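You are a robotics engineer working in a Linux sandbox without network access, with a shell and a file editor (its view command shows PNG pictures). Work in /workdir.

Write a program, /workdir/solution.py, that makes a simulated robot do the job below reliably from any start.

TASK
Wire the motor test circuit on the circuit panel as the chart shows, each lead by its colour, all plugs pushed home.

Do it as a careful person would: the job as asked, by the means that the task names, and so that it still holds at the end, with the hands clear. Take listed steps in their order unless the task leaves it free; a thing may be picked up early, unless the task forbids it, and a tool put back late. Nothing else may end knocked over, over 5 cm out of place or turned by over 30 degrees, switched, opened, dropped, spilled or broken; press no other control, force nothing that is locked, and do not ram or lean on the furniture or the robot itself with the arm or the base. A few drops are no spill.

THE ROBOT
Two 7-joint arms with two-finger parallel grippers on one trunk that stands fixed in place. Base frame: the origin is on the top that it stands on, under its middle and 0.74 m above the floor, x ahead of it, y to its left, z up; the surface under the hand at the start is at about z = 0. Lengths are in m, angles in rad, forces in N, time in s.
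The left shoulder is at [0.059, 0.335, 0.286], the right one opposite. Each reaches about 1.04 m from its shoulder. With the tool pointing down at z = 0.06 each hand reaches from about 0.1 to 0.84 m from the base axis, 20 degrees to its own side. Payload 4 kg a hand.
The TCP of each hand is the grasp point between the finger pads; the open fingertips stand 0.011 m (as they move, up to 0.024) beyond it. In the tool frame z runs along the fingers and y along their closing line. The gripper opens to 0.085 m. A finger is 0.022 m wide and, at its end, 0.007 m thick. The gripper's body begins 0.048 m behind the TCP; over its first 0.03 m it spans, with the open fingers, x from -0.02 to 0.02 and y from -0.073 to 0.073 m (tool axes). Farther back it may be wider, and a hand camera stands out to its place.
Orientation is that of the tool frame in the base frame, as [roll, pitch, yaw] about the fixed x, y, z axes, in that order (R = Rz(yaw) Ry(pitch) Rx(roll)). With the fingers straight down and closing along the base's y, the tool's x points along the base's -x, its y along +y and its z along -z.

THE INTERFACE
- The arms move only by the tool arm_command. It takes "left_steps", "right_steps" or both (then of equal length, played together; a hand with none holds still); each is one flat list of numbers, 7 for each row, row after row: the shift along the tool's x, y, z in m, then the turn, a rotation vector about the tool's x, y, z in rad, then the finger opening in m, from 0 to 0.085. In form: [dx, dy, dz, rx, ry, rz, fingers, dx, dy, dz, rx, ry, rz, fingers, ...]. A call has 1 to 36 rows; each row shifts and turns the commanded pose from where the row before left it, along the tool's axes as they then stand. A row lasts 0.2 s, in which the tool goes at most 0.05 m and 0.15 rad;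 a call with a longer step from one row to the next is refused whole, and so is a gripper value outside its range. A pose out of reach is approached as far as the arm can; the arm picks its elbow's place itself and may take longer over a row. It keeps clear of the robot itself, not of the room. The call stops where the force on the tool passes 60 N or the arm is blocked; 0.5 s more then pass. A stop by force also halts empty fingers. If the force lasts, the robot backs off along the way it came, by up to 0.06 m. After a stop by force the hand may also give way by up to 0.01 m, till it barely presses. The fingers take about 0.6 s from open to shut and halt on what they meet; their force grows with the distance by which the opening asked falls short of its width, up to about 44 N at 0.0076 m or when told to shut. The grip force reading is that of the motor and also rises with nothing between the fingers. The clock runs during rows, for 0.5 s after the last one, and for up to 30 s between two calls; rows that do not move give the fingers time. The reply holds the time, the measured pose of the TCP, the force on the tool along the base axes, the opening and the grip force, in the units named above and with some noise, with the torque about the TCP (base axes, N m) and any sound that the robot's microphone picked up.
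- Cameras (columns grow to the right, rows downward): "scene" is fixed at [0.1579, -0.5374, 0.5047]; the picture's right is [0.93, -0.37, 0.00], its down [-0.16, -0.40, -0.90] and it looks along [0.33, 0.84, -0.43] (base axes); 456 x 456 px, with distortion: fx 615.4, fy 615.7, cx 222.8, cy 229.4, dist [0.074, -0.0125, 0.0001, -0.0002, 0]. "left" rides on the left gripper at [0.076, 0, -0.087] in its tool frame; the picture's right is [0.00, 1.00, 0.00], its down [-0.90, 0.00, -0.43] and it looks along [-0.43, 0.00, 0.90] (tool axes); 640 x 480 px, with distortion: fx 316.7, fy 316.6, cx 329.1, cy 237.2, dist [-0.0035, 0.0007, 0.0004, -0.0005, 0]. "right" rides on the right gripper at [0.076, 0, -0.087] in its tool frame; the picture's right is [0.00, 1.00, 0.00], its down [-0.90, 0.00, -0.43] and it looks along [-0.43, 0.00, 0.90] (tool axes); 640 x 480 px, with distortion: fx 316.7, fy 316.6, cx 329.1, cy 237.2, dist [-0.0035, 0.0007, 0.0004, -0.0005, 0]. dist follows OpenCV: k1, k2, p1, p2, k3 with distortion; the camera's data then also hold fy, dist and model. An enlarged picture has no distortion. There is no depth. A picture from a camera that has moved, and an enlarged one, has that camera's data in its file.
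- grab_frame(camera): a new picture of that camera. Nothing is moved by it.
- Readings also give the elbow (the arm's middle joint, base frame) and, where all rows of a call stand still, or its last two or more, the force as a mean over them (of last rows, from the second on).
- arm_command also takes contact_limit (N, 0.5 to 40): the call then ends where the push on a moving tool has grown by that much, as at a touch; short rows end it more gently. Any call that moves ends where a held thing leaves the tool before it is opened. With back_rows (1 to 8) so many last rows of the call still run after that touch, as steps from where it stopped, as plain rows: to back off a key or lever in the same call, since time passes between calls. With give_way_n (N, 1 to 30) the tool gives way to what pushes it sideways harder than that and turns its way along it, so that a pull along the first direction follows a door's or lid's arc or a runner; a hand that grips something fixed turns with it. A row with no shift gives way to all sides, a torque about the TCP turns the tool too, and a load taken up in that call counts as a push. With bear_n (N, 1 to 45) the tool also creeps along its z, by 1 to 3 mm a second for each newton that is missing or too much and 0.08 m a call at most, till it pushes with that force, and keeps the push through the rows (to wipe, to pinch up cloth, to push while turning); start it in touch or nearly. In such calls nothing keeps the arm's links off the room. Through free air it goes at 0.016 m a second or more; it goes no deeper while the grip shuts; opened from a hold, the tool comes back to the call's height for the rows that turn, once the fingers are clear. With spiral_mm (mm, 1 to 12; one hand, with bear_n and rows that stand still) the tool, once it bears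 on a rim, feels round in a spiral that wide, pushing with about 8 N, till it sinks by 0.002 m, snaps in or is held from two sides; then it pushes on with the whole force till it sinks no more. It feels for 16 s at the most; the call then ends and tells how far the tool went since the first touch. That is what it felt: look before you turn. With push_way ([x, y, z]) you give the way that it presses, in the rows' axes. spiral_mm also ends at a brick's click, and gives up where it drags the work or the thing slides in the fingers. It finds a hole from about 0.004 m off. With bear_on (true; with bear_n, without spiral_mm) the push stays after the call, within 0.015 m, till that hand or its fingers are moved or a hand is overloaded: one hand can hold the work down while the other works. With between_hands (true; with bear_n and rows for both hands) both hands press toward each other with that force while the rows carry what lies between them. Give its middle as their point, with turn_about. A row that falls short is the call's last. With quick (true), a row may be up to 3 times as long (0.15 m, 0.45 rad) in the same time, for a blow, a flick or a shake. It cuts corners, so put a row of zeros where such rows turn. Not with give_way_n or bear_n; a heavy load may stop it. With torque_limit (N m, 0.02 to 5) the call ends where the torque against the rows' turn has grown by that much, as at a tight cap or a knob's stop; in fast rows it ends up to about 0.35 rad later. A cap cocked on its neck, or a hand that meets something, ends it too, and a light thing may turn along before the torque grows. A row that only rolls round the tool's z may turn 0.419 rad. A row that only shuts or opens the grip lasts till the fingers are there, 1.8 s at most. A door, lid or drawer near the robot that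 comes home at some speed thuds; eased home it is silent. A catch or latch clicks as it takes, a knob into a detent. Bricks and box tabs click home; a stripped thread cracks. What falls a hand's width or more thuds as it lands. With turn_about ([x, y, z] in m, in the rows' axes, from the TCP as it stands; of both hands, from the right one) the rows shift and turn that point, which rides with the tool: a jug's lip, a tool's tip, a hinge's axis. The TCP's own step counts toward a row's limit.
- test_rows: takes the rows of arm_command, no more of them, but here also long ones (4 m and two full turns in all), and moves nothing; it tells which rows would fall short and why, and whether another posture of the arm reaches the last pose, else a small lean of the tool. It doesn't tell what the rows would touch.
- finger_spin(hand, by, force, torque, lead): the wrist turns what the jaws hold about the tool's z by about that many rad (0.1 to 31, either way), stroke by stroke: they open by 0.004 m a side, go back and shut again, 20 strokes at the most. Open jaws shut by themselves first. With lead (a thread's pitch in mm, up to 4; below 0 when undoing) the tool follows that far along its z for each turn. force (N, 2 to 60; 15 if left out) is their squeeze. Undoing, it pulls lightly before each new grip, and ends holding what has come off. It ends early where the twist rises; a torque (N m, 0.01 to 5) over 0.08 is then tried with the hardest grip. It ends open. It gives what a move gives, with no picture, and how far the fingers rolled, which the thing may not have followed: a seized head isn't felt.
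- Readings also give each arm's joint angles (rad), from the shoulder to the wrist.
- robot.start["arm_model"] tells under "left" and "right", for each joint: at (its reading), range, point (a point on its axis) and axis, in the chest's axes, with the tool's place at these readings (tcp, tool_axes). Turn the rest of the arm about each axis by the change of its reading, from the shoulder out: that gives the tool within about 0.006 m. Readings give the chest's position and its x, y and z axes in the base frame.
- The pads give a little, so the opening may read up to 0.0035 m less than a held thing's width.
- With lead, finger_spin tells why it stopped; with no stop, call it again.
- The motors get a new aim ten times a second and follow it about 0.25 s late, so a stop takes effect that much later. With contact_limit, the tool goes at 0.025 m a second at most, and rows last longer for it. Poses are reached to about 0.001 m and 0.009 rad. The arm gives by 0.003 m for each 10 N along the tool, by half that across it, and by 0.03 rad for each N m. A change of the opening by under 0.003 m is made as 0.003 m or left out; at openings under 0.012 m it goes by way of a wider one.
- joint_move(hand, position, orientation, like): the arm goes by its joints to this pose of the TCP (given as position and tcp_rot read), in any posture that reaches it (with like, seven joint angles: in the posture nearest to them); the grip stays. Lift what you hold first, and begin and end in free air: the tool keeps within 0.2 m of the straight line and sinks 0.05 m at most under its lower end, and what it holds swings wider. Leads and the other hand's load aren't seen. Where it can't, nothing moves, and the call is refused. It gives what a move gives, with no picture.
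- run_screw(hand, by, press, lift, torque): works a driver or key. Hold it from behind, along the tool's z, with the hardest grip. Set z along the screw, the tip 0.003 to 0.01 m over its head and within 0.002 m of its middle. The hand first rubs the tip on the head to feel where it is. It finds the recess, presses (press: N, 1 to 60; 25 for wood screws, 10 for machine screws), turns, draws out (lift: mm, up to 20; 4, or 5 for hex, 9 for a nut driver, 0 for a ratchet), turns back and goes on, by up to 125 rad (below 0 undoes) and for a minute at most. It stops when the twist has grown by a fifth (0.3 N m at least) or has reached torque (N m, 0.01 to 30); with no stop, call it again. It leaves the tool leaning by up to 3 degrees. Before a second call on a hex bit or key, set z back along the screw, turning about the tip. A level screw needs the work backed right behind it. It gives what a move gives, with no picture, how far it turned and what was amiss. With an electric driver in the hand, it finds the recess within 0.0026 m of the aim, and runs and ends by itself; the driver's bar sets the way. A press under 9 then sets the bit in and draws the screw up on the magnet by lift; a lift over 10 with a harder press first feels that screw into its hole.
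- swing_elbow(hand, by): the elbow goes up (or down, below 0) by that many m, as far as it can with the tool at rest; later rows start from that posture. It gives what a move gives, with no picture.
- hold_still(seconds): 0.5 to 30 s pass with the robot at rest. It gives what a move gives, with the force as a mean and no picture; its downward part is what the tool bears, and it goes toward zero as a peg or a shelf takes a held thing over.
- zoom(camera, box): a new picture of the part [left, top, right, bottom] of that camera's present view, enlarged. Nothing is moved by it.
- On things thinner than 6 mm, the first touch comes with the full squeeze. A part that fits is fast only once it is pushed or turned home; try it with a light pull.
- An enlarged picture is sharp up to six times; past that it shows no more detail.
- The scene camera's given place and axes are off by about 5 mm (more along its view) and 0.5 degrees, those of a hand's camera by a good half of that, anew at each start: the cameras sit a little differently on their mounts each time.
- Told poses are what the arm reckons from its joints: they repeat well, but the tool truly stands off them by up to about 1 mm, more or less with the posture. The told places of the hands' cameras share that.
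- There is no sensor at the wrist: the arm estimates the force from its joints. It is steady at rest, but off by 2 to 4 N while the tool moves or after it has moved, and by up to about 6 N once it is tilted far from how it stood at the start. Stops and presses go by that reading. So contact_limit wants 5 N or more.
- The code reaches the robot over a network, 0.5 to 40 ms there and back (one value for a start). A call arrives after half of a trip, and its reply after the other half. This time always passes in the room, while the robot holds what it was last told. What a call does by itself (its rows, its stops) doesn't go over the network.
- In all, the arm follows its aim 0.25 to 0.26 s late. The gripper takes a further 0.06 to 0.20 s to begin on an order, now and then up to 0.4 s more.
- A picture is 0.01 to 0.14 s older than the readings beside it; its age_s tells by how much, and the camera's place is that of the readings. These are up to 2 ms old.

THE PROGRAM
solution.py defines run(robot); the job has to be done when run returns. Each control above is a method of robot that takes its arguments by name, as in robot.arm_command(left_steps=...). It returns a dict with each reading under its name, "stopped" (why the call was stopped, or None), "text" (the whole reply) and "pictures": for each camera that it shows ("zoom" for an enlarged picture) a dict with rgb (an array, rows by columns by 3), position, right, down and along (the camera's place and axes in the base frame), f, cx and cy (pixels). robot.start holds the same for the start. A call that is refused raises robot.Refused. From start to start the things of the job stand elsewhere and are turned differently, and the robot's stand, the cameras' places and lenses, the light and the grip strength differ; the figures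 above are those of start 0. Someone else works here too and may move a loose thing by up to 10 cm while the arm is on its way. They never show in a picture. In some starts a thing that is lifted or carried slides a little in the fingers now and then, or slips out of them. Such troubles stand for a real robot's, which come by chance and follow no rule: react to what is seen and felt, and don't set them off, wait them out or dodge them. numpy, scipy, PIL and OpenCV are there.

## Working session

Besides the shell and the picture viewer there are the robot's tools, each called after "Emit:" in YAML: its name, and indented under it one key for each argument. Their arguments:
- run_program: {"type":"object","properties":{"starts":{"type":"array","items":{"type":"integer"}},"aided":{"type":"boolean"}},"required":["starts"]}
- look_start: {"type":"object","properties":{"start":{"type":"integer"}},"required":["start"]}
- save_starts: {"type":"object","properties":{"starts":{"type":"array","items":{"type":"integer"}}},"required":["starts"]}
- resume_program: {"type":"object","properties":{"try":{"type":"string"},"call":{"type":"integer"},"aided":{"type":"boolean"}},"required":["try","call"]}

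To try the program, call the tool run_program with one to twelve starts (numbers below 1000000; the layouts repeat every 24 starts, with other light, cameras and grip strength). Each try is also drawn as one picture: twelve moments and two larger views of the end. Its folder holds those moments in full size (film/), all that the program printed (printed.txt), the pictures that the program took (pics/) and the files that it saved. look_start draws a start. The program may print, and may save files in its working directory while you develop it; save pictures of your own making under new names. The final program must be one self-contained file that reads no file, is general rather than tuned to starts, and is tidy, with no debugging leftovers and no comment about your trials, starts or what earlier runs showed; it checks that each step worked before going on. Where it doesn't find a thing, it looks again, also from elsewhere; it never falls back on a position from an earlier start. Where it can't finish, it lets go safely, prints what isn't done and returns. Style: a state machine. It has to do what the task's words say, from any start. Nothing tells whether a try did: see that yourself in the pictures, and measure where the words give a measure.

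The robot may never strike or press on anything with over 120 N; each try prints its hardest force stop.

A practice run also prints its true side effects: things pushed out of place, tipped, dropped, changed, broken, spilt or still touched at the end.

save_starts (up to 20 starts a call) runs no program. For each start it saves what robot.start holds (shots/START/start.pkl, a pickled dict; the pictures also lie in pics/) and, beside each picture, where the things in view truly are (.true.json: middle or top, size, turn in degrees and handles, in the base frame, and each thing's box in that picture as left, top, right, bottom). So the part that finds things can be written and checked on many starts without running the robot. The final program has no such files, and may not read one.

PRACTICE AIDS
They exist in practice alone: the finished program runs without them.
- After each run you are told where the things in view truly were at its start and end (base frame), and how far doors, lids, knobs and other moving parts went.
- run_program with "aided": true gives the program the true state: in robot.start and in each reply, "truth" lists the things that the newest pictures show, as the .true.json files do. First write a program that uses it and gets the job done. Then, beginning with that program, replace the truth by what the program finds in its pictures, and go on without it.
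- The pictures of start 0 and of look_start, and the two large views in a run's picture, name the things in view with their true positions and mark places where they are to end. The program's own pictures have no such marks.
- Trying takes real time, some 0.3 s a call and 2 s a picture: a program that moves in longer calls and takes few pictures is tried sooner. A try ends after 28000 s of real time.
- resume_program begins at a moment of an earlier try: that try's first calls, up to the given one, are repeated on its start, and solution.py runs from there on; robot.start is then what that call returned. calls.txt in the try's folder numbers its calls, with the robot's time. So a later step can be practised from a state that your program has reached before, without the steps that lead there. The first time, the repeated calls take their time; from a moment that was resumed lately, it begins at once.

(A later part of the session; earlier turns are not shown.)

```bash
cd /workdir && sed -n 1,430p src/g_job.py
```

```text
# ---------------------------------------------------------------- the job

@dataclass
class Errand:
    """One plug on its way to a socket."""
    colour: str
    socket: str
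    plug: Plug
    pinch: Pinch = None
    direct: bool = True
    layings: int = 0


class Job:
    """The state machine: each state is a method that gives the next state."""

    MOST_STEPS, MOST_TROUBLES, MOST_NUDGES = 400, 40, 12
    MISHAPS = (Trouble, ValueError, IndexError, cv2.error)

    def __init__(self, robot):
        self.room = Room()
        self.rig = Rig(robot, self.room)
        self.planner = Planner(self.rig)
        self.wiring = None
        self.seated = []
        self.loose = {}
        self.surveyed = []
        self.views = []
        self.errand = None
        self.holder, self.held = None, None
        self.failed = []
        self.unchecked = []
        self.retaken = []
        self.proud = []
        self.panel_place, self.nudges = None, 0

    def run(self):
        state, troubles = self.survey, 0
        for _ in range(self.MOST_STEPS):
            try:
                state = state()
            except self.MISHAPS as trouble:
                troubles += 1
                print(f"{state.__name__}: {trouble}")
                state = self.recover if self.wiring else state
            if state is None or troubles > self.MOST_TROUBLES:
                break
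        self.finish()

    # ------------------------------------------------------------ what is known

    @property
    def standing(self):
        return [Plug(self.room.socket(name), -UP) for name in self.seated]

    def other_plugs(self, plug=None):
        return self.standing + [each for plugs in self.loose.values() for each in plugs if each is not plug]

    def open_sockets(self, colour):
        return sorted((name for name in self.wiring[colour] if name not in self.seated),
                      key=lambda name: SOCKETS[name][0])

    def colour_of(self, socket):
        return next(colour for colour, ends in self.wiring.items() if socket in ends)

    def leash(self, colour):
        """The top of a lead's seated plug and how far the other plug may go from it."""
        for name in self.wiring[colour]:
            if name in self.seated:
                return self.room.socket(name) + PLUG_BODY * UP, LEASH
        return None

    @property
    def socket_points(self):
        return place(self.room.panel, SOCKET_POINTS)

    def check_hold(self):
        if not 0.004 < self.rig.width(self.holder) < 0.0155:
            raise Trouble(f"the {self.holder} hand does not hold the {self.errand.colour} plug")

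    # ------------------------------------------------------------ getting to know the room

    def survey(self):
        """Find the walls and the panel, roughly, and the chart if it is in sight."""
        rig, room = self.rig, self.room
        for hand in OTHER:
            rig.grip(hand, NARROW)
        starts = {hand: rig.pose(hand) for hand in OTHER}
        shifts = ((0, 0, 0), (-0.07, 0, -0.02), (0.06, -0.04, -0.02), (-0.07, -0.1, -0.02), (0, -0.1, -0.02),
                  (-0.05, -0.2, -0.01), (-0.07, 0.08, -0.01))
        for shift, hand in itertools.product(shifts, OTHER):
            if any(shift):
                found = rig.route(rig.stance(hand), shifted(starts[hand], shift), rig.stance(OTHER[hand]))
                if not found or shift[1 if hand == "left" else 0] > 0:
                    continue
                rig.move(hand, found[0])
            self.surveyed.append((hand, view := rig.look(hand)))
            if hand == "right" or any(shift):
                room.panel = search_panel(view) if room.panel is None else room.panel
                room.chart = search_chart(view) if room.chart is None else room.chart
            self.find_walls(hand)
            if room.panel is not None and len(room.walls) == 2:
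                rig.duck("right")
                return self.seek_chart if room.chart is None else self.calibrate
        raise Trouble("the walls and the panel were not all found")

    def seek_chart(self):
        """Look for the chart beyond the panel, from high above and from several sides."""
        rig, room = self.rig, self.room
        patch = grid((-0.05, 0.05), np.linspace(-0.15, 0.15, 4)).reshape(-1, 3)
        for hand, aside, turn in (("right", -0.05, 10), ("left", 0, -25), ("right", -0.2, 0), ("left", 0.15, -10)):
            if rig.take_view(hand, room.panel[:3, 3] + (0.25, aside, 0.13) + patch, heading(turn, 45), 0.45):
                room.chart = search_chart(rig.look(hand))
            if room.chart is not None:
                return self.calibrate
            rig.make_room(hand, room.panel[:3, 3])
        raise Trouble("the chart was not found")

    def survey_views(self):
        """The survey's views, with all that is known by now of the cameras' seats and of what hides things."""
        for hand, view in self.surveyed:
            view.pose = view.tool @ self.rig.mount[hand]
            view.screens += self.room.screens()
        return [view for _, view in self.surveyed]

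    def find_walls(self, hand):
        """Look for the left wall in the left hand's newest view, and for the back wall in all views."""
        walls, newest = self.room.walls, self.surveyed[-1][1]
        if "left" not in walls and hand == "left":
            if wall := find_left_wall([newest], np.arange(86, 94.1, 0.5), (newest.eye[1] + 0.05, 1.0)):
                walls["left"] = wall
        elif "left" in walls and "back" not in walls:
            if wall := find_back_wall(self.survey_views(), walls["left"], (0.55, 0.95)):
                walls["back"] = wall

    def refine_walls(self):
        walls, views, around = self.room.walls, self.survey_views(), np.array([-0.045, 0.045])
        facings = azimuth(walls["left"][0]) + np.arange(-1, 1.1, 0.25)
        walls["left"] = find_left_wall(views, facings, walls["left"][1] + around) or walls["left"]
        walls["back"] = find_back_wall(views, walls["left"], walls["back"][1] + around) or walls["back"]

    def calibrate(self):
        """Measure how the cameras sit on the hands, from several views of the sockets."""
        rig, room, sightings = self.rig, self.room, []
        for hand, tops in (("right", (180, 90, 0)), ("left", (90, 0, -90))):
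            if np.linalg.norm(rig.pose(OTHER[hand])[:2, 3] - room.panel[:2, 3]) < 0.3:
                rig.make_room(OTHER[hand], room.panel[:3, 3])
            for top in tops:
                if rig.take_view(hand, self.socket_points, -UP, 0.27, heading(top)):
                    view = rig.look(hand, self.socket_points, 0.03)
                    pose = search_panel(view, room.panel)
                    pose = search_panel(rig.look(hand)) if pose is None else pose
                    if pose is not None:
                        if gap(pose, room.panel)[0] > 0.02:
                            sightings.clear()
                        room.panel = pose
                        sightings.append((hand, view, panel_collars(view, pose)))
            rig.raise_elbow(hand)
        counts = [sum(np.isfinite(pixels).sum() // 2 for each, _, pixels in sightings if each == hand)
                  for hand in OTHER]
        if min(counts) < 14:
            raise Trouble("too few sockets were seen")
        mounts, panel, miss = calibrate(sightings, room.panel)
        if miss > 0.2 * MM:
            raise Trouble("the views of the panel disagree")
        rig.mount, room.panel = mounts, panel
        room.labels = photograph_labels([view for _, view, _ in sightings], panel)
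        self.refine_walls()
        return self.read

    def read(self):
        """Read from the chart which lead joins which sockets."""
        rig, room = self.rig, self.room
        for hand, turn, down in (("left", -15, 45), ("right", 10, 45), ("right", 20, 30), ("left", -25, 30)):
            dots = place(room.chart @ CHART_FACE, DOT_POINTS)
            corners = place(room.chart @ CHART_FACE, grid((-0.2, 0.2), (0.01, 0.25)).reshape(-1, 3))
            sight = heading(azimuth(room.chart[:3, 1]) + turn, down)
            if not rig.take_view(hand, np.vstack([dots, dots, corners]), sight, 0.34):
                rig.make_room(hand, dots.mean(0))
                continue
            view = rig.look(hand, corners, 0.02)
            if (chart := search_chart(view)) is not None:
                room.chart = chart
                view.screens = rig.camera(hand).screens
                self.wiring = read_chart(view, chart)
            if self.wiring:
                print("chart:", "; ".join(f"{colour} {a} to {b}" for colour, (a, b) in self.wiring.items()))
                return self.watch
            rig.make_room(hand, dots.mean(0))
        raise Trouble("the chart could not be read")

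    # ------------------------------------------------------------ choosing a plug

    def zones(self):
        """Patches of the table to look over, the likeliest first."""
        x, y = self.room.panel[:2, 3]
        beside = (y + PANEL_HALF[0] + self.room.walls["left"][1]) / 2 - 0.03
        patch = grid(np.linspace(-1, 1, 5), np.linspace(-1, 1, 5)).reshape(-1, 3)
        for middle, half in (((0.34, beside, 0), 0.17), ((x, y + 0.08, FACE), 0.14), ((0.22, beside, 0), 0.12),
                             ((0.5, beside, 0), 0.12), ((x, y - 0.1, FACE), 0.15), ((0.34, beside, 0), 0.1)):
            points = middle + half * patch
            yield points[(self.room.side_distance(points) > 0.02) & (self.room.ground_distance(points) > -MM)]

    def look_over(self, points):
        """Views of these points from both hands."""
        rig = self.rig
        sights = {"right": heading(75, 48), "left": heading(-60, 80)}
        for hand in OTHER:
            rig.unroll(hand, anywhere=True)
            rig.raise_elbow(hand)
        stuck = [hand for hand in OTHER if not rig.take_view(hand, points, sights[hand], 0.38)]
        for hand in stuck:
            if not rig.take_view(hand, points, sights[hand], 0.34) and rig.wriggle(hand):
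                rig.take_view(hand, points, sights[hand], 0.38)
        self.relocate_panel(*sorted(OTHER, key=lambda hand: -rig.camera(hand).shows(self.socket_points).sum()))
        views = [rig.look(hand, points, 0.05) for hand in OTHER]
        for hand in OTHER:
            rig.unroll(hand, anywhere=True)
        return views

    def relocate_panel(self, *hands):
        """Measure the panel's pose anew with the first of these hands' cameras that shows it; gives that view."""
        hands = [hand for hand in hands if self.rig.camera(hand).shows(self.socket_points).sum() > 1]
        for points, hand in itertools.product((self.socket_points, None), hands):
            view = self.rig.look(hand, points, 0.03)
            if (pose := locate_panel(view, self.room.panel, self.room.labels)) is not None:
                self.room.panel = pose
                return view
        return None

    def find_panel(self, busy):
        """Measure the panel's pose with a busy hand's camera, else with the other hand's; gives that view."""
        if view := self.relocate_panel(busy):
            return view
        free = OTHER[busy]
        sight = heading(azimuth(self.room.panel[:3, 3] - self.rig.pose(free)[:3, 3]), 60)
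        self.rig.take_view(free, self.socket_points, sight, 0.3)
        return self.relocate_panel(free)

    def watch(self):
        """Find the loose plugs and choose the next one; a lead that is begun comes first."""
        if "pop" in self.rig.heard:
            self.unchecked = sorted({*self.unchecked, *self.seated})
            self.rig.heard.remove("pop")
        if self.unchecked:
            return self.inspect
        if len(self.seated) == 2 * len(self.wiring):
            return self.put_back if self.is_astray(0.04, 24) and self.nudges < self.MOST_NUDGES else None
        begun = [name for name in self.seated if self.open_sockets(self.colour_of(name))]
        urgent = [name for name in begun if self.retaken.count(name) < 3]
        for points in self.zones():
            self.views = self.look_over(points)
            self.loose = {colour: find_plugs(self.views, colour, self.room, self.standing)[:count]
                          for colour in self.wiring if (count := len(self.open_sockets(colour)))}
            self.errand = self.choose([self.colour_of(name) for name in urgent] or list(self.loose))
            if self.errand:
                return self.approach
        if urgent:
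            self.errand = Errand(self.colour_of(urgent[0]), urgent[0], Plug(self.room.socket(urgent[0]), -UP))
            return self.unplug
        self.unchecked = [name for colour in self.wiring for name in self.open_sockets(colour)]
        self.failed.clear()
        self.retaken.clear()
        raise Trouble("no plug was found that a hand can take")

    def crowding(self, colour, plug):
        """How much of other leads lies on and beside a plug's sleeve."""
        aside = unit(np.cross(plug.axis, UP))
        points = plug.at(np.arange(-0.016, 0.03, 0.002))[:, None] + np.outer(np.arange(-7, 8) * 0.002, aside)
        return self.views[0].sample(self.views[0].foreign(colour), points).mean()

    def choose(self, colours):
        """An errand for one of these leads: straight to a socket if that can be done, else to a better place.

        The farther apart a lead's sockets are, the later it comes, as its cord will lie over other sockets.
        """
        def cost(colour, plug):
            span = np.linalg.norm(np.subtract(*(SOCKETS[name] for name in self.wiring[colour])))
            return (np.linalg.norm(plug.middle - self.room.panel[:3, 3]) + 2 * self.crowding(colour, plug)
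                    - 0.3 * plug.match + 0.15 * len(self.failures_near(plug)) + 10 * min(span, 0.18))

        plugs = sorted(((colour, plug) for colour in colours for plug in self.loose[colour]),
                       key=lambda pair: cost(*pair))
        for margin, direct in itertools.product((0, -0.003, -0.008), (True, False)):
            for colour, plug in plugs:
                socket = self.open_sockets(colour)[0]
                if pinch := self.find_pinch(colour, socket, plug, direct, margin):
                    return Errand(colour, socket, plug, pinch, direct)
        return None

    def failures_near(self, plug):
        return [pinch for each, pinch in self.failed if np.linalg.norm(each.middle - plug.middle) < 0.015]

    def grip_on(self, plug, pinch, margin=-1.0):
        """The tool's pose for a pinch, stepped aside from a plug that lies close by.

        None unless the gripper keeps this margin to the other plugs on its last way there.
        """
        if (grip := pinch.pose(plug, self.room)) is None:
            return None
        best, others = None, self.other_plugs(plug)
        for aside in (0, 2, -2, 4, -4):
            pose = grip @ motion((0, aside * MM, 0))
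            if (free := plug_clearance([pose, pose @ motion(-0.012 * UP)], others)) > margin:
                best, margin = pose, free + 0.1 * MM
            if free >= MM:
                break
        return best

    def find_pinch(self, colour, socket, plug, direct, margin):
        rig, failed, tries = self.rig, self.failures_near(plug), {hand: 0 for hand in OTHER}
        if len(failed) >= 5 or direct and sum(pinch.bite == BITE for pinch in filter(None, failed)) >= 2:
            return None
        aside = functools.cache(lambda hand: (rig.way_out(hand, plug.front) or (None, rig.stance(hand)))[1])
        for pinch in pinches(plug, direct):
            if pinch in failed or tries[pinch.hand] >= 8:
                continue
            grip, stance = self.grip_on(plug, pinch, margin), rig.stance(pinch.hand)
            if grip is None or not self.planner.reach_down(stance, grip, None):
                continue
            tries[pinch.hand] += 1
            taker = rig.stance(OTHER[pinch.hand])
            found = (self.planner.reach_down(stance, grip, taker)
                     or self.planner.reach_down(stance, grip, taker := aside(taker.hand)))
            if found and (not direct or self.planner.meeting(found[1], between_jaws(plug.moved(inverse(grip))),
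                                                             taker, socket, self.standing, self.leash(colour))):
                return pinch
        return None

    # ------------------------------------------------------------ moving a plug

    def with_room(self, hand, point, plan):
        """What plan, a function of both arms' stances, gives; the other hand makes room if need be."""
        rig = self.rig
        if not (found := plan(rig.stance(hand), rig.stance(OTHER[hand]))):
            rig.make_room(OTHER[hand], point)
            if not (found := plan(rig.stance(hand), rig.stance(OTHER[hand]))):
                rig.raise_elbow(hand)
                found = plan(rig.stance(hand), rig.stance(OTHER[hand]))
        return found

    def look_closely(self, hand, colour, seen):
        """The plug under a hand, measured anew; if it is doubtful, the hand looks from a second place."""
        rig, room, pose = self.rig, self.room, self.rig.pose(hand)
        views = [rig.look(hand, seen.ends, 0.02), *self.views]
        plug = find_again(views, colour, room, self.standing, seen)
        if plug and plug.match > 0.42 and in_stereo(views, plug):
            return plug
        for shift in ((-0.03, 0.045, -0.01), (-0.03, -0.045, -0.01), (-0.055, 0, -0.01)):
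            path = chain(pose, pose @ motion(shift), pose, pace=0.02)
            if rig.trace(rig.stance(hand), path, rig.stance(OTHER[hand])):
                rig.line(hand, pose @ motion(shift), 0.02)
                views[1:] = [rig.look(hand, seen.ends, 0.02)]
                rig.line(hand, pose, 0.02)
                return find_again(views, colour, room, self.standing, seen) or plug
        return plug

    def approach(self):
        """Go over the chosen plug and look at it closely; choose anew if it lies otherwise."""
        rig = self.rig
        for _ in range(3):
            errand, seen = self.errand, self.errand.plug
            hand, grip = errand.pinch.hand, self.grip_on(seen, errand.pinch)
            self.failed.append((seen, errand.pinch))
            found = self.with_room(hand, seen.front, lambda arm, other: self.planner.reach_down(arm, grip, other))
            if not found:
                raise Trouble("the way to the plug is not free")
            rig.move(hand, found[0])
            if not (plug := self.look_closely(hand, errand.colour, seen)):
                self.failed += [(seen, None)] * 2
                raise Trouble(f"the {errand.colour} plug is not where it was seen")
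            errand.plug = plug
            self.loose[errand.colour] = [plug] + [
                each for each in self.loose[errand.colour]
                if each is not seen and np.linalg.norm(each.middle - plug.middle) > 0.009]
            if plug.offset(seen) > 0.015:
                self.failed.pop()
            elif (grip := self.grip_on(plug, errand.pinch)) is not None and self.with_room(
                    hand, plug.front, lambda arm, other: rig.trace(arm, chain(arm.pose, grip), other)):
                return self.pick
            rig.back_off(hand)
            self.errand = self.choose([errand.colour])
            if not self.errand:
                break
        raise Trouble("no grip was found for the plug")

    def pick(self):
        """Take the plug under the hand and lift it."""
        rig, errand, hand = self.rig, self.errand, self.errand.pinch.hand
        grip = self.grip_on(errand.plug, errand.pinch)
        rig.line(hand, grip @ motion(-0.016 * UP), 0.005, contact_limit=10)
        if rig.play(hand, sweep(rig.pose(hand), grip, 0.004), contact_limit=8):
            rig.line(hand, rig.pose(hand) @ motion(-1.5 * MM * UP))
        if place(inverse(grip), rig.pose(hand)[:3, 3])[2] < -0.0045:
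            return self.shove
        held = between_jaws(errand.plug.moved(inverse(rig.pose(hand))))
        rig.grip(hand, 0)
        if not 0.004 < rig.width(hand) < 0.0128:
            return self.shove
        self.holder, self.held = hand, held
        rig.move(hand, chain(rig.pose(hand), grip @ HOVER, raised(grip @ HOVER), pace=0.02))
        self.check_hold()
        return self.hand_over if errand.direct and rig.width(hand) > 0.0085 else self.lay_down

    def shove(self):
        """The fingers did not get the plug alone; if another lies against it, push it back along its length."""
        rig, plug, pinch, hand = self.rig, self.errand.plug, self.errand.pinch, self.errand.pinch.hand
        rig.grip(hand, NARROW)
        rig.line(hand, pinch.pose(plug, self.room) @ HOVER, 0.02)
        if (away := free_side(rig.look(hand, plug.ends, 0.02), plug)) is None:
            raise Trouble(f"the fingers did not shut on the {self.errand.colour} plug alone")
        stroke = self.planner.shoving(rig.stance(hand), pinch, plug, away, rig.stance(OTHER[hand]), self.standing)
        if not stroke:
            raise Trouble("two plugs lie together, with no room to part them")
        rig.grip(hand, 0)
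        rig.move(hand, chain(rig.pose(hand), stroke[0] @ HOVER, stroke[0] @ motion(-0.016 * UP), pace=0.02))
        rig.line(hand, stroke[0], 0.004, contact_limit=8)
        rig.play(hand, stroke[1:], contact_limit=7)
        rig.line(hand, rig.pose(hand) @ HOVER, 0.02)
        return self.recover

    def measure_held(self, first, lenient):
        """Where the held plug is, trusting the first hand's camera most; None if it is not seen.

        A plug that is about to go into a socket has to show its pin if it seems to have slid.
        """
        rig, pose, colour = self.rig, self.rig.pose(self.holder), self.errand.colour
        expected = self.held.moved(pose)
        views = [rig.look(hand, expected.ends, 0.012) for hand in (first, OTHER[first])]
        plug = refit_plug(views, colour, expected, pose[:3, 1], lenient)
```

```bash
cd /workdir && sed -n 430,839p src/g_job.py
```

```text
        plug = refit_plug(views, colour, expected, pose[:3, 1], lenient)
        if plug and first == self.holder:
            plug = along_pin(views[1], colour, plug, pose[:3, 1]) or (plug if plug.offset(expected) < 0.004 else None)
        if plug:
            self.held = between_jaws(plug.moved(inverse(pose)))
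        return plug

    def view_from_side(self, attempt):
        """Let the free hand's camera see the held plug about along the line of the jaws, anew at each attempt."""
        rig, pose, hand = self.rig, self.rig.pose(self.holder), OTHER[self.holder]
        side = pose[:3, 1] * np.sign(pose[:3, 1] @ (pose[:3, 3] - rig.pose(hand)[:3, 3]))
        turn, down = ((0, 35), (25, 45), (-25, 28))[attempt % 3]
        watched = self.held.moved(pose).at(np.linspace(-0.04, 0.005, 6))
        if not rig.take_view(hand, watched, sight := heading(azimuth(side) + turn, down), 0.25):
            rig.make_room(hand, pose[:3, 3])
            rig.take_view(hand, watched, sight, 0.25)

    def takeover_grip(self, twist, plug):
        """The taker's path to just behind the held plug, and its grip; or None."""
        rig, giver = self.rig, self.rig.stance(self.holder)
        taker = rig.stance(OTHER[self.holder])
        for lean in (20, 15, 10, 4):
            if (grip := Takeover(twist, lean).pose(self.held)) is not None:
                grip = shifted(giver.pose @ grip, plug.front - place(giver.pose, self.held.front))
                path = chain(taker.pose, grip @ APPROACH, grip @ motion((0.004, 0, -0.012)), pace=0.02)
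                if rig.trace(taker, path + [grip], giver):
                    return path, grip
        return None

    def hand_over(self):
        """Pass the plug to the other hand, which takes it from behind."""
        rig, errand, giver, taker = self.rig, self.errand, self.holder, OTHER[self.holder]
        twists = []
        if self.leash(errand.colour):
            rig.rise(taker)
        for attempt in range(4):
            takeovers = [each for each in TAKEOVERS + STRAIGHT_TAKEOVERS if each.twist not in twists]
            meeting = self.with_room(giver, rig.pose(giver)[:3, 3], lambda arm, other: self.planner.meeting(
                arm, self.held, other, errand.socket, self.standing, self.leash(errand.colour), takeovers))
            if not meeting:
                raise Trouble("the hands cannot meet")
            rig.move(giver, meeting.path)
            self.check_hold()
            if not rig.go(taker, rig.pose(giver) @ meeting.takeover.pose(self.held) @ APPROACH):
                continue
            if not (plug := self.measure_held(taker, attempt > 0)):
                twists.append(meeting.takeover.twist)
            elif found := self.takeover_grip(meeting.takeover.twist, plug):
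                break
            rig.back_off(taker)
        else:
            raise Trouble(f"the {errand.colour} plug is not offered well")
        path, grip = found
        rig.move(taker, path)
        rig.line(taker, grip, 0.004, contact_limit=9)
        rig.trim(taker, grip)
        held = between_jaws(plug.moved(inverse(rig.pose(taker))))
        rig.grip(taker, 0)
        if not 0.007 < rig.width(taker) < 0.0135:
            raise Trouble(f"the {taker} hand missed the plug")
        self.holder, self.held = taker, held
        rig.grip(giver, NARROW)
        rig.line(giver, rig.pose(giver) @ HOVER, 0.02)
        self.check_hold()
        self.failed.pop()
        return self.insert

    def insert(self):
        """Carry the plug over its socket, clear that of cords, push the plug home and let it go."""
        rig, errand, hand = self.rig, self.errand, self.holder
        avoided, strokes, snags, pushes, misses = [], 0, 0, 0, 0
        for _ in range(14):
            socket = self.room.socket(errand.socket)
            found = self.with_room(hand, socket, lambda arm, other: self.planner.insertion(
                arm, self.held, errand.socket, self.standing, other, self.leash(errand.colour), avoided))
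            if not found or pushes > 3 or misses > 4:
                break
            path, camera = found
            rig.move(hand, path)
            self.check_hold()
            if not (view := self.find_panel(hand)):
                avoided.append(camera)
                continue
            if np.linalg.norm(self.room.socket(errand.socket) - socket) > 0.01:
                continue
            self.view_from_side(misses + pushes)
            if not self.measure_held(hand, misses + pushes > 1):
                misses += 1
                continue
            if not rig.trace(rig.stance(hand), chain(rig.pose(hand), self.over_socket(0, camera)), None):
                continue
            if cord := strokes < 4 and self.cord_in_way(view, pushes > 0):
                self.push_aside(camera, *cord, turned=strokes == 2)
                strokes += 1
                continue
            if pushes:
                self.push_aside(camera, heading(camera + 90 + 90 * pushes), 0, turned=False)
            self.unchecked = [errand.socket]
            entered = self.feel_in(camera)
            cord = entered and snags < 5 and self.cord_under_sleeve()
            forces = (16, 21, 26, 32) if pushes else (16, 21, 26)
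            if entered and not cord and self.push_home(forces) and (pushes > 1 or self.is_down()):
                return self.let_stand
            self.draw_out()
            if (snags if cord else pushes) > 0:
                avoided.append(camera)
            if cord:
                self.push_aside(camera, *cord, turned=snags == 2)
                snags += 1
            else:
                pushes += 1
        self.failed.append((errand.plug, errand.pinch))
        raise Trouble(f"the {errand.colour} plug did not go into {errand.socket}")

    def over_socket(self, height, camera):
        return self.planner.upright(self.held, self.errand.socket, height, camera)

    @property
    def held_height(self):
        return place(self.rig.pose(self.holder), self.held.front)[2] - FACE

    def cord_in_way(self, view, suspected):
        """Where a cord lies across the errand's socket; unless one is suspected, the free hand has to see it too."""
        socket = self.room.socket(self.errand.socket)
        if not (cord := cord_across([view], socket)):
            return None
        second = self.rig.look(OTHER[self.holder], socket[None], 0.03)
        if second.shows(socket + 0.012 * LIES[:24]).all():
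            return cord_across([view, second], socket)
        return cord if suspected else None

    def cord_under_sleeve(self):
        """Where a cord runs so close to the held plug's pin that the sleeve would come down on it."""
        plug = self.held.moved(self.rig.pose(self.holder))
        return cord_at_pin([self.rig.look(hand, plug.ends[:1], 0.03) for hand in OTHER], plug)

    def push_aside(self, camera, way, distance, turned):
        """Let the pin push a cord off the socket: the way that has more room, or else, if turned, the other."""
        rig, hand = self.rig, self.holder
        onward, back = (self.planner.stroke(self.held, self.errand.socket, camera, sign * way, sign * distance,
                                            self.standing) for sign in (1, -1))
        stroke = onward if (len(onward) + 2 * distance / MM + 2 > len(back)) != turned else back
        if stroke:
            rig.line(hand, shifted(stroke[0], 0.006 * UP), 0.015)
            rig.play(hand, stroke, contact_limit=8)
            rig.line(hand, shifted(rig.pose(hand), 0.012 * UP), 0.006)

    def feel_in(self, camera):
        """Feel for the hole with light touches of the pin; tells whether the pin went in."""
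        rig, hand = self.rig, self.holder
        above, inside = self.over_socket(PIN + 0.004, camera), self.over_socket(PIN - 0.005, camera)
        rig.line(hand, above, 0.015)
        for offset in place(on_table(0, 0, np.radians(camera)), PROBES):
            start = shifted(above, offset)
            if self.held_height < PIN + 0.003:
                rig.move(hand, chain(rig.pose(hand), shifted(rig.pose(hand), 0.004 * UP), start, pace=0.005))
            rig.trim(hand, start)
            rig.play(hand, sweep(start, shifted(inside, offset), 0.002), contact_limit=7)
            if not PIN - 0.0018 < self.held_height < PIN + 0.0025:
                return self.held_height < PIN
        return False

    def push_home(self, forces=(16, 21, 26, 32)):
        """Press the held plug down, harder each time, till it is heard to snap in; tells whether it did.

        The hand gives way sideways, so that the pin does not jam. The snap comes a little before
        the plug is right down, so one more push follows, unless the fingers have slid far down the sleeve.
        """
        rig, still, way = self.rig, [np.zeros(6)] * 8, self.held.axis.tolist()
        rig.heard.discard("snap")
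        for force in forces:
            rig.command(self.holder, still, bear_n=force, push_way=way, give_way_n=2)
            self.check_hold()
            if "snap" in rig.heard or not -0.005 < self.held_height < PIN - 0.0018:
                break
        rig.command(self.holder, still, bear_n=2, push_way=way)
        if "snap" in rig.heard and self.held_height > -0.0025:
            self.push_down(max(force, 22))
        return "snap" in rig.heard

    def push_down(self, force):
        """One long push on the held plug, after which the hand eases off."""
        still, way = [np.zeros(6)] * 12, self.held.axis.tolist()
        self.rig.command(self.holder, still, bear_n=force, push_way=way, give_way_n=2)
        self.rig.command(self.holder, still[:8], bear_n=2, push_way=way)

    def is_down(self):
        """Whether the held plug is right down on its collar: by its rim if that shows, else by the hand's height."""
        socket = self.room.socket(self.errand.socket)
        views = [self.rig.look(hand, socket[None], 0.02) for hand in OTHER]
        rims = [rim for view in views if (rim := rim_height(view, self.errand.colour, socket)) is not None]
        return min(rims) < PROUD if rims else self.held_height < 0.0027

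    def draw_out(self):
        """Draw the held plug up out of its socket; if the panel comes along, it is set down again."""
        rig, hand, pose, panel = self.rig, self.holder, self.rig.pose(self.holder), self.room.panel
        rig.line(hand, shifted(pose, 0.022 * UP), 0.005)
        if rig.force(hand)[2] < -4.5 and (not self.relocate_panel(hand) or gap(self.room.panel, panel)[0] > 0.002):
            rig.play(hand, sweep(rig.pose(hand), pose, 0.003))
            raise Trouble(f"the plug sticks in {self.errand.socket}")
        rig.line(hand, shifted(pose, 0.07 * UP), 0.015)
        self.check_hold()
        self.seated, self.unchecked = [name for name in self.seated if name != self.errand.socket], []
        rig.heard.discard("pop")

    def let_stand(self):
        """Let go of a plug that is home; after the last one, all are to be checked."""
        self.panel_place = self.room.panel if self.panel_place is None else self.panel_place
        self.seated = list(dict.fromkeys([*self.seated, self.errand.socket]))
        self.unchecked = list(self.seated) if len(self.seated) == 2 * len(self.wiring) else []
        print(f"{self.errand.colour} plug is in {self.errand.socket}")
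        self.release()
        return self.watch

    def release(self):
        """Open the holding hand and draw it back, away from the cord and up out of its reach."""
        rig, hand = self.rig, self.holder
        rig.grip(hand, NARROW)
        self.holder = self.held = None
        pose = rig.pose(hand)
        path = chain(pose, pose @ motion((0.004, 0, -0.03)), raised(pose @ motion((0.02, 0, -0.08))), pace=0.02)
        if rig.trace(rig.stance(hand), path, rig.stance(OTHER[hand])):
            rig.move(hand, path)
        rig.back_off(hand)
        rig.rise(hand)

    def lay_down(self):
        """Put the held plug down at a place where it is easy to take."""
        rig, errand, hand = self.rig, self.errand, self.holder
        errand.layings += 1
        found = errand.layings < 3 and self.with_room(
            hand, rig.pose(hand)[:3, 3], lambda arm, other: self.planner.laying(
                arm, self.held, other, self.other_plugs(errand.plug), self.leash(errand.colour),
                [plug for plug, _ in self.failed]))
        if found:
            path, pose = found
            rig.move(hand, path)
            near = shifted(pose, 0.01 * UP)
            rig.play(hand, sweep(rig.pose(hand), near, 0.005) + sweep(near, pose, 0.002), contact_limit=8)
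            if gap(rig.pose(hand), pose)[0] > 0.025:
                self.failed.append((self.held.moved(pose), None))
                raise Trouble("the hand met something on its way down")
        else:
            self.sink(hand)
        self.release()
        return self.watch

    def sink(self, hand):
        """Lower the held plug as far as there is room under the hand."""
        rig, stance = self.rig, self.rig.stance(hand)
        for depth in np.arange(self.held.moved(stance.pose).ends[:, 2].min() - 0.004, 0.01, -0.008):
            path = sweep(stance.pose, shifted(stance.pose, -depth * UP), 0.005)
            if plug_clearance(path, self.standing) > 0.004 and rig.trace(stance, path, rig.stance(OTHER[hand])):
                rig.play(hand, path, contact_limit=7)
                return

    def free_hands(self):
        """Draw both hands back; they open, unless one still holds a plug that is not in a socket."""
        rig = self.rig
        if self.holder and (rig.width(self.holder) < 0.003 or self.unchecked):
            self.holder = self.held = None
        for hand in sorted(OTHER, key=lambda each: each == self.holder):
            if hand != self.holder:
                rig.grip(hand, NARROW)
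            rig.back_off(hand)

    def recover(self):
        """Free the hands after a step has failed.

        A plug that is still held is to be put down; on the spot, if the panel has been drawn along.
        """
        self.free_hands()
        if not self.holder:
            return self.watch
        before = self.room.panel
        self.find_panel(self.holder)
        if gap(self.room.panel, before)[0] > 0.02:
            self.errand.layings = 2
        return self.lay_down

    # ------------------------------------------------------------ plugs that stand in sockets

    def take_standing(self, hands):
        """Shut one of these hands on the errand's plug where it stands, from a new side each time."""
        rig, errand = self.rig, self.errand
        self.held = Plug(np.array([0.003, 0, FINGERTIP + 0.012]), heading(0, -75))
        self.retaken.append(errand.socket)
        first = 135 * self.retaken.count(errand.socket)
        for hand, camera in itertools.product(hands, range(first, first + 360, 45)):
            grip = self.over_socket(errand.plug.front[2] - FACE, camera)
            others = [plug for plug in self.standing if np.linalg.norm(plug.front - errand.plug.front) > 0.015]
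            if plug_clearance([grip], others) > 0.002 and self.planner.reach_down(rig.stance(hand), grip, None):
                if found := self.with_room(hand, errand.plug.front,
                                           lambda arm, other: self.planner.reach_down(arm, grip, other)):
                    break
        else:
            raise Trouble(f"the plug in {errand.socket} cannot be reached")
        rig.move(hand, found[0])
        if self.relocate_panel(hand):
            grip = self.over_socket(errand.plug.front[2] - FACE, camera)
        rig.line(hand, grip, 0.005, contact_limit=8)
        self.unchecked = [errand.socket]
        rig.grip(hand, 0)
        if not 0.008 < rig.width(hand) < 0.0128:
            raise Trouble(f"the fingers did not shut on the plug in {errand.socket} alone")
        self.holder = hand

    def unplug(self):
        """Take a lead's first plug out again and draw the lead aside, as its other plug cannot be taken."""
        self.take_standing(["left"])
        self.draw_out()
        self.failed.clear()
        self.rig.make_room(self.holder, self.room.panel[:3, 3])
        self.check_hold()
        return self.lay_down

    # ------------------------------------------------------------ the end

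    def inspect(self):
        """Look whether plugs stand in the sockets that are still to be checked, and are right down.

        A plug that has snapped in and stays hidden from all sides counts as home.
        """
        rig, room = self.rig, self.room
        seen = {name: Evidence() for name in self.unchecked}
        for hand, turn, down in (("right", 35, 45), ("left", -45, 45), ("right", 80, 42), ("left", -80, 42),
                                 ("right", 0, 50), ("left", 0, 50)):
            if not (doubtful := [name for name in seen if not seen[name].is_enough(name in self.seated)]):
                break
            points = np.array([room.socket(name) + height * UP for name in doubtful for height in (0.003, 0.03)])
            sight = heading(azimuth(room.panel[:3, 1]) + turn, down)
            rig.make_room(OTHER[hand], room.panel[:3, 3])
            if rig.take_view(hand, points, sight, 0.28) and self.relocate_panel(hand):
                for name in doubtful:
                    view = rig.look(hand, Plug(room.socket(name), -UP).ends, 0.015)
                    seen[name].add(view, self.colour_of(name), room.panel, name)
        self.seated = [name for name in self.seated if name not in seen or seen[name].is_in]
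        self.proud = [name for name in self.seated if name in seen and seen[name].is_proud]
        self.unchecked = [name for name in seen if name not in self.seated and not seen[name].is_gone(0)]
        self.unchecked += [name for name in self.proud if self.retaken.count(name) < 4]
        if not self.unchecked:
            return self.watch
        name = self.unchecked[0]
        height = np.median(seen[name].rims) if name in self.proud else min(seen[name].heights)
        self.errand = Errand(self.colour_of(name), name, Plug(room.socket(name) + height * UP, -UP))
        return self.press

    def press(self):
        """Take a plug that stands in its socket without being home and push it down; if in vain, put it in anew."""
        socket = self.errand.socket
        self.take_standing(["right", "left"])
        if socket not in self.seated:
            if self.push_home():
                return self.let_stand
        elif self.retaken.count(socket) % 2:
            self.push_down(26)
            if self.is_down():
                return self.let_stand
        self.draw_out()
        return self.insert

    def is_astray(self, distance, degrees):
        """Whether the panel stands so far from where it stood when the first plug went in."""
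        way, turn = gap(self.room.panel, self.panel_place)
        return way > distance or np.degrees(turn) > degrees

    def put_back(self):
        """Push the panel, which a cord has dragged away, a stretch toward its place."""
        rig, room = self.rig, self.room
        self.nudges, self.unchecked = self.nudges + 1, list(self.seated)
        for hand, start, end, panel in itertools.islice(self.planner.nudges(self.panel_place), 6):
            if found := self.with_room(hand, start[:3, 3],
                                       lambda arm, other: self.planner.reach_down(arm, start, other)):
                break
        else:
            raise Trouble("no hand can push the panel back")
        rig.move(hand, found[0])
        rig.grip(hand, 0)
        rig.line(hand, start, 0.005, contact_limit=8)
        if not rig.play(hand, sweep(start, end, 0.005), contact_limit=18):
            room.panel = panel
        clear = shifted(rig.pose(hand), 0.015 * unit(start[:3, 3] - end[:3, 3]))
        rig.move(hand, chain(rig.pose(hand), clear, clear @ HOVER, raised(clear @ HOVER), pace=0.02))
        rig.rise(hand)
        rig.grip(hand, NARROW)
        if not self.find_panel(hand):
            raise Trouble("the panel was not seen after the push")
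        return self.put_back if self.is_astray(0.02, 12) and self.nudges < self.MOST_NUDGES else self.watch

    def finish(self):
        """Leave the hands empty and clear, and tell what is not done."""
        for step in (self.free_hands, self.lay_down, self.release):
            if self.room.panel is not None and (self.holder or step == self.free_hands):
                try:
                    step()
                except self.MISHAPS as trouble:
                    print(f"finish: {trouble}")
        missing = [f"{colour} plug in {name}" for colour in self.wiring or () for name in self.open_sockets(colour)]
        missing += [f"check of {name}" for name in self.unchecked]
        missing += [f"last push on the plug in {name}" for name in self.proud]
        if self.panel_place is not None and self.is_astray(0.05, 30):
            missing.append("putting the panel back in its place")
        if not self.wiring:
            print("not done: the chart was not read, and no lead is wired")
        else:
            print(f"not done: {', '.join(missing)}" if missing else "done: all plugs are home")


def run(robot):
    Job(robot).run()
```

```bash
cd /workdir && cat src/f_plans.py
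```

```text
# ---------------------------------------------------------------- grips and plans

BITE = 0.007
HOVER = motion((0, 0, -0.07))
APPROACH = motion((0.025, 0, -0.045))
SAFE_HEIGHT = 0.16
LEASH = 0.265
# Places round a socket's middle at which the pin feels for the hole.
PROBES = [MM * reach * heading(turn)
          for reach, turns in ((0, [0]), (1.3, (0, 180, 240, 120, 60, 300)), (2.4, (180, 0))) for turn in turns]
JAW_BOXES = np.vstack([HAND_BOXES, gripper_boxes(SLEEVE)[:FINGER_BOXES]])
JAW_POINTS = box_points(JAW_BOXES[[0, 1, 2, 3, -4, -3]], 0.004)
BODY_POINTS = box_points(HAND_BOXES[FINGER_BOXES:], 0.012)


def raised(pose):
    return shifted(pose, max(SAFE_HEIGHT - pose[2, 3], 0.01) * UP)


def plug_clearance(poses, plugs):
    """How near the gripper comes to any of the plugs."""
    if not plugs:
        return 1.0
    behind, radius = MM * np.array([(-14, 2), (-7, 2), (3, 5.5), (11, 5.5), (19, 5.5), (27, 4), (33, 3)]).T
    points = np.array([plug.at(behind) for plug in plugs])
    return min((box_distance(place(inverse(pose), points), HAND_BOXES) - radius).min() for pose in poses)


@dataclass(frozen=True)
class Pinch:
    """A way to take a lying plug from above.

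    side is 1 with the camera over the pin and -1 with it over the cord. The tool leans toward
    the cord, rolls round the plug and is skewed against it by so many degrees, and its pads
    reach as far as bite behind the sleeve's front face.
    """
    hand: str
    side: int
    lean: float
    roll: float
    skew: float
    bite: float

    @property
    def cost(self):
        return (0.8 * (self.hand == "right") + 0.35 * (self.side < 0) + abs(self.lean) / 40
                + min(abs(self.roll) / 20, 0.6) + abs(self.skew) / 25 + 30 * max(self.bite - 0.022, 0))

    def pose(self, plug, room):
        """The tool's pose, as deep as the ground allows, or None."""
        over = rotate(across(UP, plug.axis), plug.axis, self.roll)
        axis, lean = rotate(plug.axis, over, self.skew), np.radians(self.lean)
        down, onward = np.sin(lean) * axis - np.cos(lean) * over, np.cos(lean) * axis + np.sin(lean) * over
        tip = plug.at(self.bite) + 0.011 * onward if lean >= 0 else plug.at(self.bite - 0.022) - 0.011 * onward
        for depth in np.arange(5, 1.9, -0.25) * MM:
            pose = frame(tip + (depth / np.cos(lean) - FINGERTIP) * down, down, self.side * onward)
            if room.ground_distance(place(pose, FINGER_POINTS)).min() > (0.8 if self.roll else 1.4) * MM:
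                return pose
        return None


def pinches(plug, for_hand_over):
    """The ways to take a plug, the most promising first."""
    rolls = (0, -8, 8) if abs(plug.axis[2]) < 0.5 else range(-150, 181, 30)
    shapes = ((0, 10, 20, 30, 45), rolls, (0, -10, 10), [BITE]) if for_hand_over else (
        (0, -20, 20, -40, 40, 60), rolls, (0, -20, 20), (0.022, 0.012, 0.034))
    return sorted(itertools.starmap(Pinch, itertools.product(OTHER, (1, -1), *shapes)), key=lambda each: each.cost)


def between_jaws(plug):
    """A plug in tool axes, as the jaws set it when they shut."""
    return Plug(plug.front * (1, 0, 1), unit(plug.axis * (1, 0, 1)))


@dataclass(frozen=True)
class Takeover:
    """A way to take a held plug from behind.

    The taker's camera is twisted round the plug, away from the giver, and its tool leans
    against the plug, by so many degrees.
    """
    twist: float
    lean: float

    @property
    def cost(self):
        return 0.3 * bool(self.twist) + abs(self.twist) / 400 + abs(self.lean - 20) / 50

    def plug_frame(self, held):
        return frame(held.front, held.axis, rotate(across(-UP, held.axis), held.axis, self.twist))

    def pose(self, held):
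        """The taker's pose in the giver's tool axes, or None if the hands would meet."""
        grip = self.plug_frame(held) @ motion(turn=(0, -np.radians(self.lean), 0)) @ motion(-FINGERTIP * UP)
        for stick_out in np.arange(11.5, 16.6, 0.5) * MM:
            pose = shifted(grip, -stick_out * held.axis)
            if box_distance(place(pose, JAW_POINTS), JAW_BOXES).min() > 1.8 * MM:
                gaps = [box_distance(place(each, BODY_POINTS), HAND_BOXES).min() for each in (pose, pose @ APPROACH)]
                return pose if min(gaps) > 0.008 else None
        return None


TAKEOVERS, STRAIGHT_TAKEOVERS = ([Takeover(twist, lean) for twist in (0, -60, 60, -80, 80, -110, 110) for lean in leans]
                                 for leans in ((20, 10), (4,)))


def winding(poses, anchor):
    """By how many degrees a held cord, which leaves opposite the camera, is wound round the hand after these poses."""
    turns = [(azimuth(pose[:3, 3] - anchor) - azimuth(pose[:3, 0]) + 180) % 360 - 180 for pose in poses]
    return abs(np.degrees(np.unwrap(np.radians(turns))[-1]))


def pushed(panel, point, shift):
    """The panel's pose after a finger has pushed a point of it, given in its own axes, along by a shift."""
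    for _ in range(5):
        arm = panel[:3, :3] @ point
        turn = np.cross(arm, shift / 5) / (0.14 ** 2 + arm @ arm)
        panel = shifted(panel @ motion(turn=turn), shift / 5 - np.cross(turn, arm))
    return panel


@dataclass
class Meeting:
    """How a plug changes hands: the giver's path and the taker's grip."""
    path: list
    takeover: Takeover


class Planner:
    """Finds moves that the arms can make, without moving them."""

    def __init__(self, rig):
        self.rig, self.room = rig, rig.room

    def reach_down(self, stance, grip, other):
        """The path to over a grip near the table, and the stance when lifted again; or None."""
        rig, top = self.rig, raised(grip @ HOVER)
        if not rig.arms[stance.hand].within_reach(np.array([grip, grip @ HOVER, top])).all():
            return None
        if rig.clearance([grip], other, None) < 0 or not (found := rig.route(stance, top, other)):
            return None
        lifted = rig.trace(found[1], chain(top, grip @ HOVER, grip, grip @ HOVER, top), other)
        return lifted and (found[0] + chain(top, grip @ HOVER), lifted)

    def shoving(self, stance, pinch, plug, away, other, seated):
        """The poses in which shut fingertips, a little off its line, push a plug back by its pin; or None."""
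        axis = across(plug.axis, UP)
        ahead = plug.front + (PIN + BITE + 0.006) * axis + 0.004 * away
        ahead[2] = SLEEVE / 2 + FACE * (plug.front[2] > FACE)
        start = Pinch(pinch.hand, pinch.side, pinch.lean, 0, 0, BITE).pose(Plug(ahead, axis), self.room)
        for length in (0.05, 0.035, 0.022) if start is not None else ():
            stroke = [start, *sweep(start, shifted(start, -length * axis), 0.005)]
            path = chain(stance.pose, start @ HOVER, start, stroke[-1], stroke[-1] @ HOVER, pace=0.02)
            if plug_clearance(path, seated) > 0.002 and self.rig.trace(stance, path, other):
                return stroke
        return None

    def nudges(self, goal):
        """Pushes on the panel's sides that bring it nearer to a pose, the best first.

        Each is a hand, the tool's first and last pose, and the pose in which it should leave the panel.
        """
        def misfit(pose):
            return np.hypot(*gap(pose, goal) * np.array([1, 0.18]))

        def space(pose):
            return self.room.side_distance(place(pose, box_points(PANEL_BOX * (1, 1, 0), 0.04))).min()

        panel, options = self.room.panel, []
        for side, share, slant, length in itertools.product(
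                range(0, 360, 90), np.linspace(-0.8, 0.8, 5), (0, -20, 20, -35, 35), (0.015, 0.03, 0.05, 0.075)):
            point = (share * heading(side + 90) - heading(side)) * (*PANEL_HALF, 0)
            way = panel[:3, :3] @ heading(side + slant)
            if misfit(after := pushed(panel, point, length * way)) < misfit(panel) - 0.003:
                if space(after) > min(space(panel) - MM, 0.01):
                    options.append((misfit(after) + abs(slant) / 8000, side, point, way, length, after))
        for _, side, point, way, length, after in sorted(options, key=lambda option: option[0]):
            inward, touch = panel[:3, :3] @ heading(side), place(panel, point) + FACE / 2 * UP
            for hand, lean, sign in itertools.product(OTHER, (10, 25, -5), (-1, 1)):
                down = heading(azimuth(inward), 90 - lean)
                start = frame(touch - 0.011 * inward - 0.014 * way - FINGERTIP * down, down, sign * inward)
                end = shifted(start, (0.014 + length) * way)
                found = self.reach_down(self.rig.stance(hand), start, None)
                if found and self.rig.arms[hand].within_reach(end) and self.rig.trace(
                        found[1], chain(found[1].pose, start @ HOVER, end @ HOVER, raised(end @ HOVER)), None):
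                    yield hand, start, end, after
                    break

    def upright(self, held, socket, height, camera):
        """The tool's pose that holds a plug's front face so high over a socket, its camera at an azimuth."""
        wanted = frame(self.room.socket(socket) + height * UP, -UP, heading(camera))
        return wanted @ inverse(frame(held.front, held.axis, heading(0)))

    def insertion(self, stance, held, socket, seated, other, leash, tried=()):
        """The path to over a socket and the camera's azimuth there, or None.

        The cord leaves the fingers opposite the camera. It should go off the panel, toward the
        rest of the lead if that still lies beside the panel, and not wind round the hand.
        """
        def cost(camera):
            top = self.upright(held, socket, 0.075, camera)
            return (abs(camera - best) + 20 * (round(camera - best) % 30 > 0)
                    + 3 * (max(winding([top], leash[0]) - 95, 0) if leash else 0)
                    + 500 * sum(angle_between(heading(camera), heading(old)) < 45 for old in tried))

        outward = (0 if leash else -1, np.sign(SOCKETS[socket][1]), 0)
        best, wound = azimuth(-self.room.panel[:3, :3] @ outward), None
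        for camera in sorted(best + np.arange(-165, 181, 15), key=cost):
            top, home = (self.upright(held, socket, height, camera) for height in (0.075, 0))
            if not self.rig.arms[stance.hand].within_reach(home) or plug_clearance([home], seated) < 0.002:
                continue
            found = self.rig.route(stance, top, other, leash)
            if found and self.rig.trace(found[1], chain(top, home, home @ HOVER), other):
                if not leash or winding([stance.pose, *found[0]], leash[0]) < 185:
                    return found[0], camera
                wound = wound or (found[0], camera)
        return wound

    def stroke(self, held, socket, camera, way, distance, seated):
        """The poses that draw the pin that way over a socket, just clear of the face, from before a cord on."""
        poses, low = [], self.upright(held, socket, PIN + 0.0014, camera)
        for reach in np.arange(distance - 0.0055, 0.026, 0.002):
            pose, pin = shifted(low, reach * way), self.room.socket(socket) + reach * way + 0.007 * UP
            if (self.room.ground_distance(pin[None])[0] < 0.004 or plug_clearance([pose], seated) < MM
                    or any(np.linalg.norm(pin - plug.front) < 0.016 for plug in seated)):
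                break
            poses.append(pose)
        return poses

    def meeting_frames(self, giver):
        """Plug frames for a handover, with x toward the taker's camera, and their costs."""
        edge = place(self.room.panel, (-PANEL_HALF[0], 0, 0))[1]
        sign = 1 if giver == "left" else -1
        x, y, z, turn, pitch, roll = np.array(list(itertools.product(
            (0.28, 0.32, 0.36, 0.40, 0.44), np.arange(-0.24, 0.121, 0.04), (0.17, 0.21),
            (-45, -20, 0, 20, 45), (10, 25, 40), (-45, -22, 0, 22, 45)))).T
        frames = np.tile(np.eye(4), (len(x), 1, 1))
        angles = np.column_stack([90 * sign + turn, 90 + pitch, 180 + roll])
        frames[:, :3, :3] = Rotation.from_euler("ZYZ", angles, degrees=True).as_matrix()
        frames[:, :3, 3] = np.column_stack([x, edge + y, z])
        costs = (4 * np.abs(x - 0.36) + 2.5 * np.abs(y - 0.12) + 4 * (z - 0.17) + np.abs(turn) / 100
                 + np.abs(pitch - 25) / 100 + np.abs(roll) / 200)
        return frames, costs

    def meeting(self, giver, held, taker, socket, seated, leash, takeovers=TAKEOVERS):
        """A handover, from the stances giver and taker, after which the plug can go into its socket."""
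        rig, options = self.rig, []
        frames, costs = self.meeting_frames(giver.hand)
        costs += 0.15 * np.random.default_rng(0).random(len(costs))
        if leash:
            costs[np.linalg.norm(frames[:, :3, 3] - leash[0], axis=1) > leash[1]] = np.inf
        for takeover in takeovers:
            if (grip := takeover.pose(held)) is None:
                continue
            gives = frames @ inverse(takeover.plug_frame(held))
            total, fit = costs + takeover.cost, np.isfinite(costs)
            for hand, poses in ((giver.hand, gives), (giver.hand, gives @ HOVER),
                                (taker.hand, gives @ grip), (taker.hand, gives @ grip @ APPROACH)):
                wrists = poses[:, :3, 3] - 0.31 * poses[:, :3, 2]
                fit &= rig.arms[hand].within_reach(poses) & (self.room.side_distance(wrists) > 0.07)
                fit &= poses[:, 2, 2] < -0.25
                total += np.maximum(poses[:, 2, 2] + 0.65, 0)
            best = np.flatnonzero(fit)[np.argsort(total[fit])][:400]
            for rank, index in enumerate(best[np.unique(np.geomspace(1, len(best), 24).astype(int) - 1)]
                                         if len(best) else []):
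                options.append((total[index] + 0.03 * rank, gives[index], grip, takeover))
        for _, give, grip, takeover in sorted(options, key=lambda option: option[0])[:60]:
            take = give @ grip
            if rig.clearance([give, take], None, 0.1).min() < 0:
                continue
            path, giving = rig.route(giver, give, taker, leash) or (None, None)
            near = giving and rig.route(taker, take @ APPROACH, giving)
            taking = near and rig.trace(near[1], chain(take @ APPROACH, take), giving)
            gone = taking and rig.trace(giving, chain(give, give @ HOVER), taking)
            if gone and self.insertion(taking, held.moved(inverse(grip)), socket, seated, gone, leash):
                return Meeting(path, takeover)
        return None

    def laying(self, stance, held, other, others, leash, avoid):
        """The path to over a free place where a held plug is easy to take, and the pose that lays it there."""
        rig = self.rig
        edge = place(self.room.panel, (-PANEL_HALF[0], 0, 0))[1]
        now, options = held.moved(stance.pose), []
        for x, y, yaw in itertools.product(np.arange(0.24, 0.47, 0.03), edge + np.arange(0.05, 0.25, 0.03),
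                                           range(0, 360, 30)):
            plug = Plug(np.array([x, y, SLEEVE / 2 + MM]), heading(yaw))
            if leash and np.linalg.norm(plug.at(PLUG_BODY) - leash[0]) > leash[1] - 0.02:
                continue
            away = unit((plug.front - leash[0]) * (1, 1, 0)) if leash else heading(135)
            space = min([np.linalg.norm(plug.middle - each.middle) for each in [*others, *avoid]] + [0.07])
            options.append((angle_between(plug.axis, away) / 120 + angle_between(plug.axis, now.axis) / 300
                            + 3 * abs(x - 0.36) + 2 * abs(y - edge - 0.14) - 25 * space, plug))
        options = [plug for _, plug in sorted(options, key=lambda option: option[0]) if self.is_handy(plug)][:40]
        poses = []
        for pitch, plug, side in itertools.product((0, 15, 30, 50, 75), options, (1, -1)):
            rise = max((PIN * np.sin(np.radians(pitch)) - 0.003), 0)
            wanted = frame(plug.front + rise * UP, heading(azimuth(plug.axis), pitch), np.cross(UP, plug.axis))
            poses.append(wanted @ inverse(frame(held.front, held.axis, np.array([0, side, 0]))))
        lowest = now.ends[now.ends[:, 2].argmin()]
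        poses += [shifted(stance.pose, plug.front + rise * UP - lowest) for rise in (0, 0.02) for plug in options]
        for pose in poses:
            if pose[2, 2] > -0.4 or rig.clearance([pose], other, None) < 0 or plug_clearance([pose], others) < 0:
                continue
            top = raised(pose @ HOVER)
            found = rig.route(stance, top, other, leash)
            if found and rig.trace(found[1], chain(top, pose, pose @ HOVER), other):
                return found[0], pose
        return None

    def is_handy(self, plug):
        """Whether the left hand can take a plug that lies so, with its tool upright."""
        grip = frame(plug.front + 0.02 * UP, -UP, plug.axis)
        return (self.rig.arms["left"].within_reach(np.array([grip, shifted(grip, 0.02 * heading(180))])).all()
                and self.room.side_distance(plug.front[None] + 0.1 * UP)[0] > 0.11)
```

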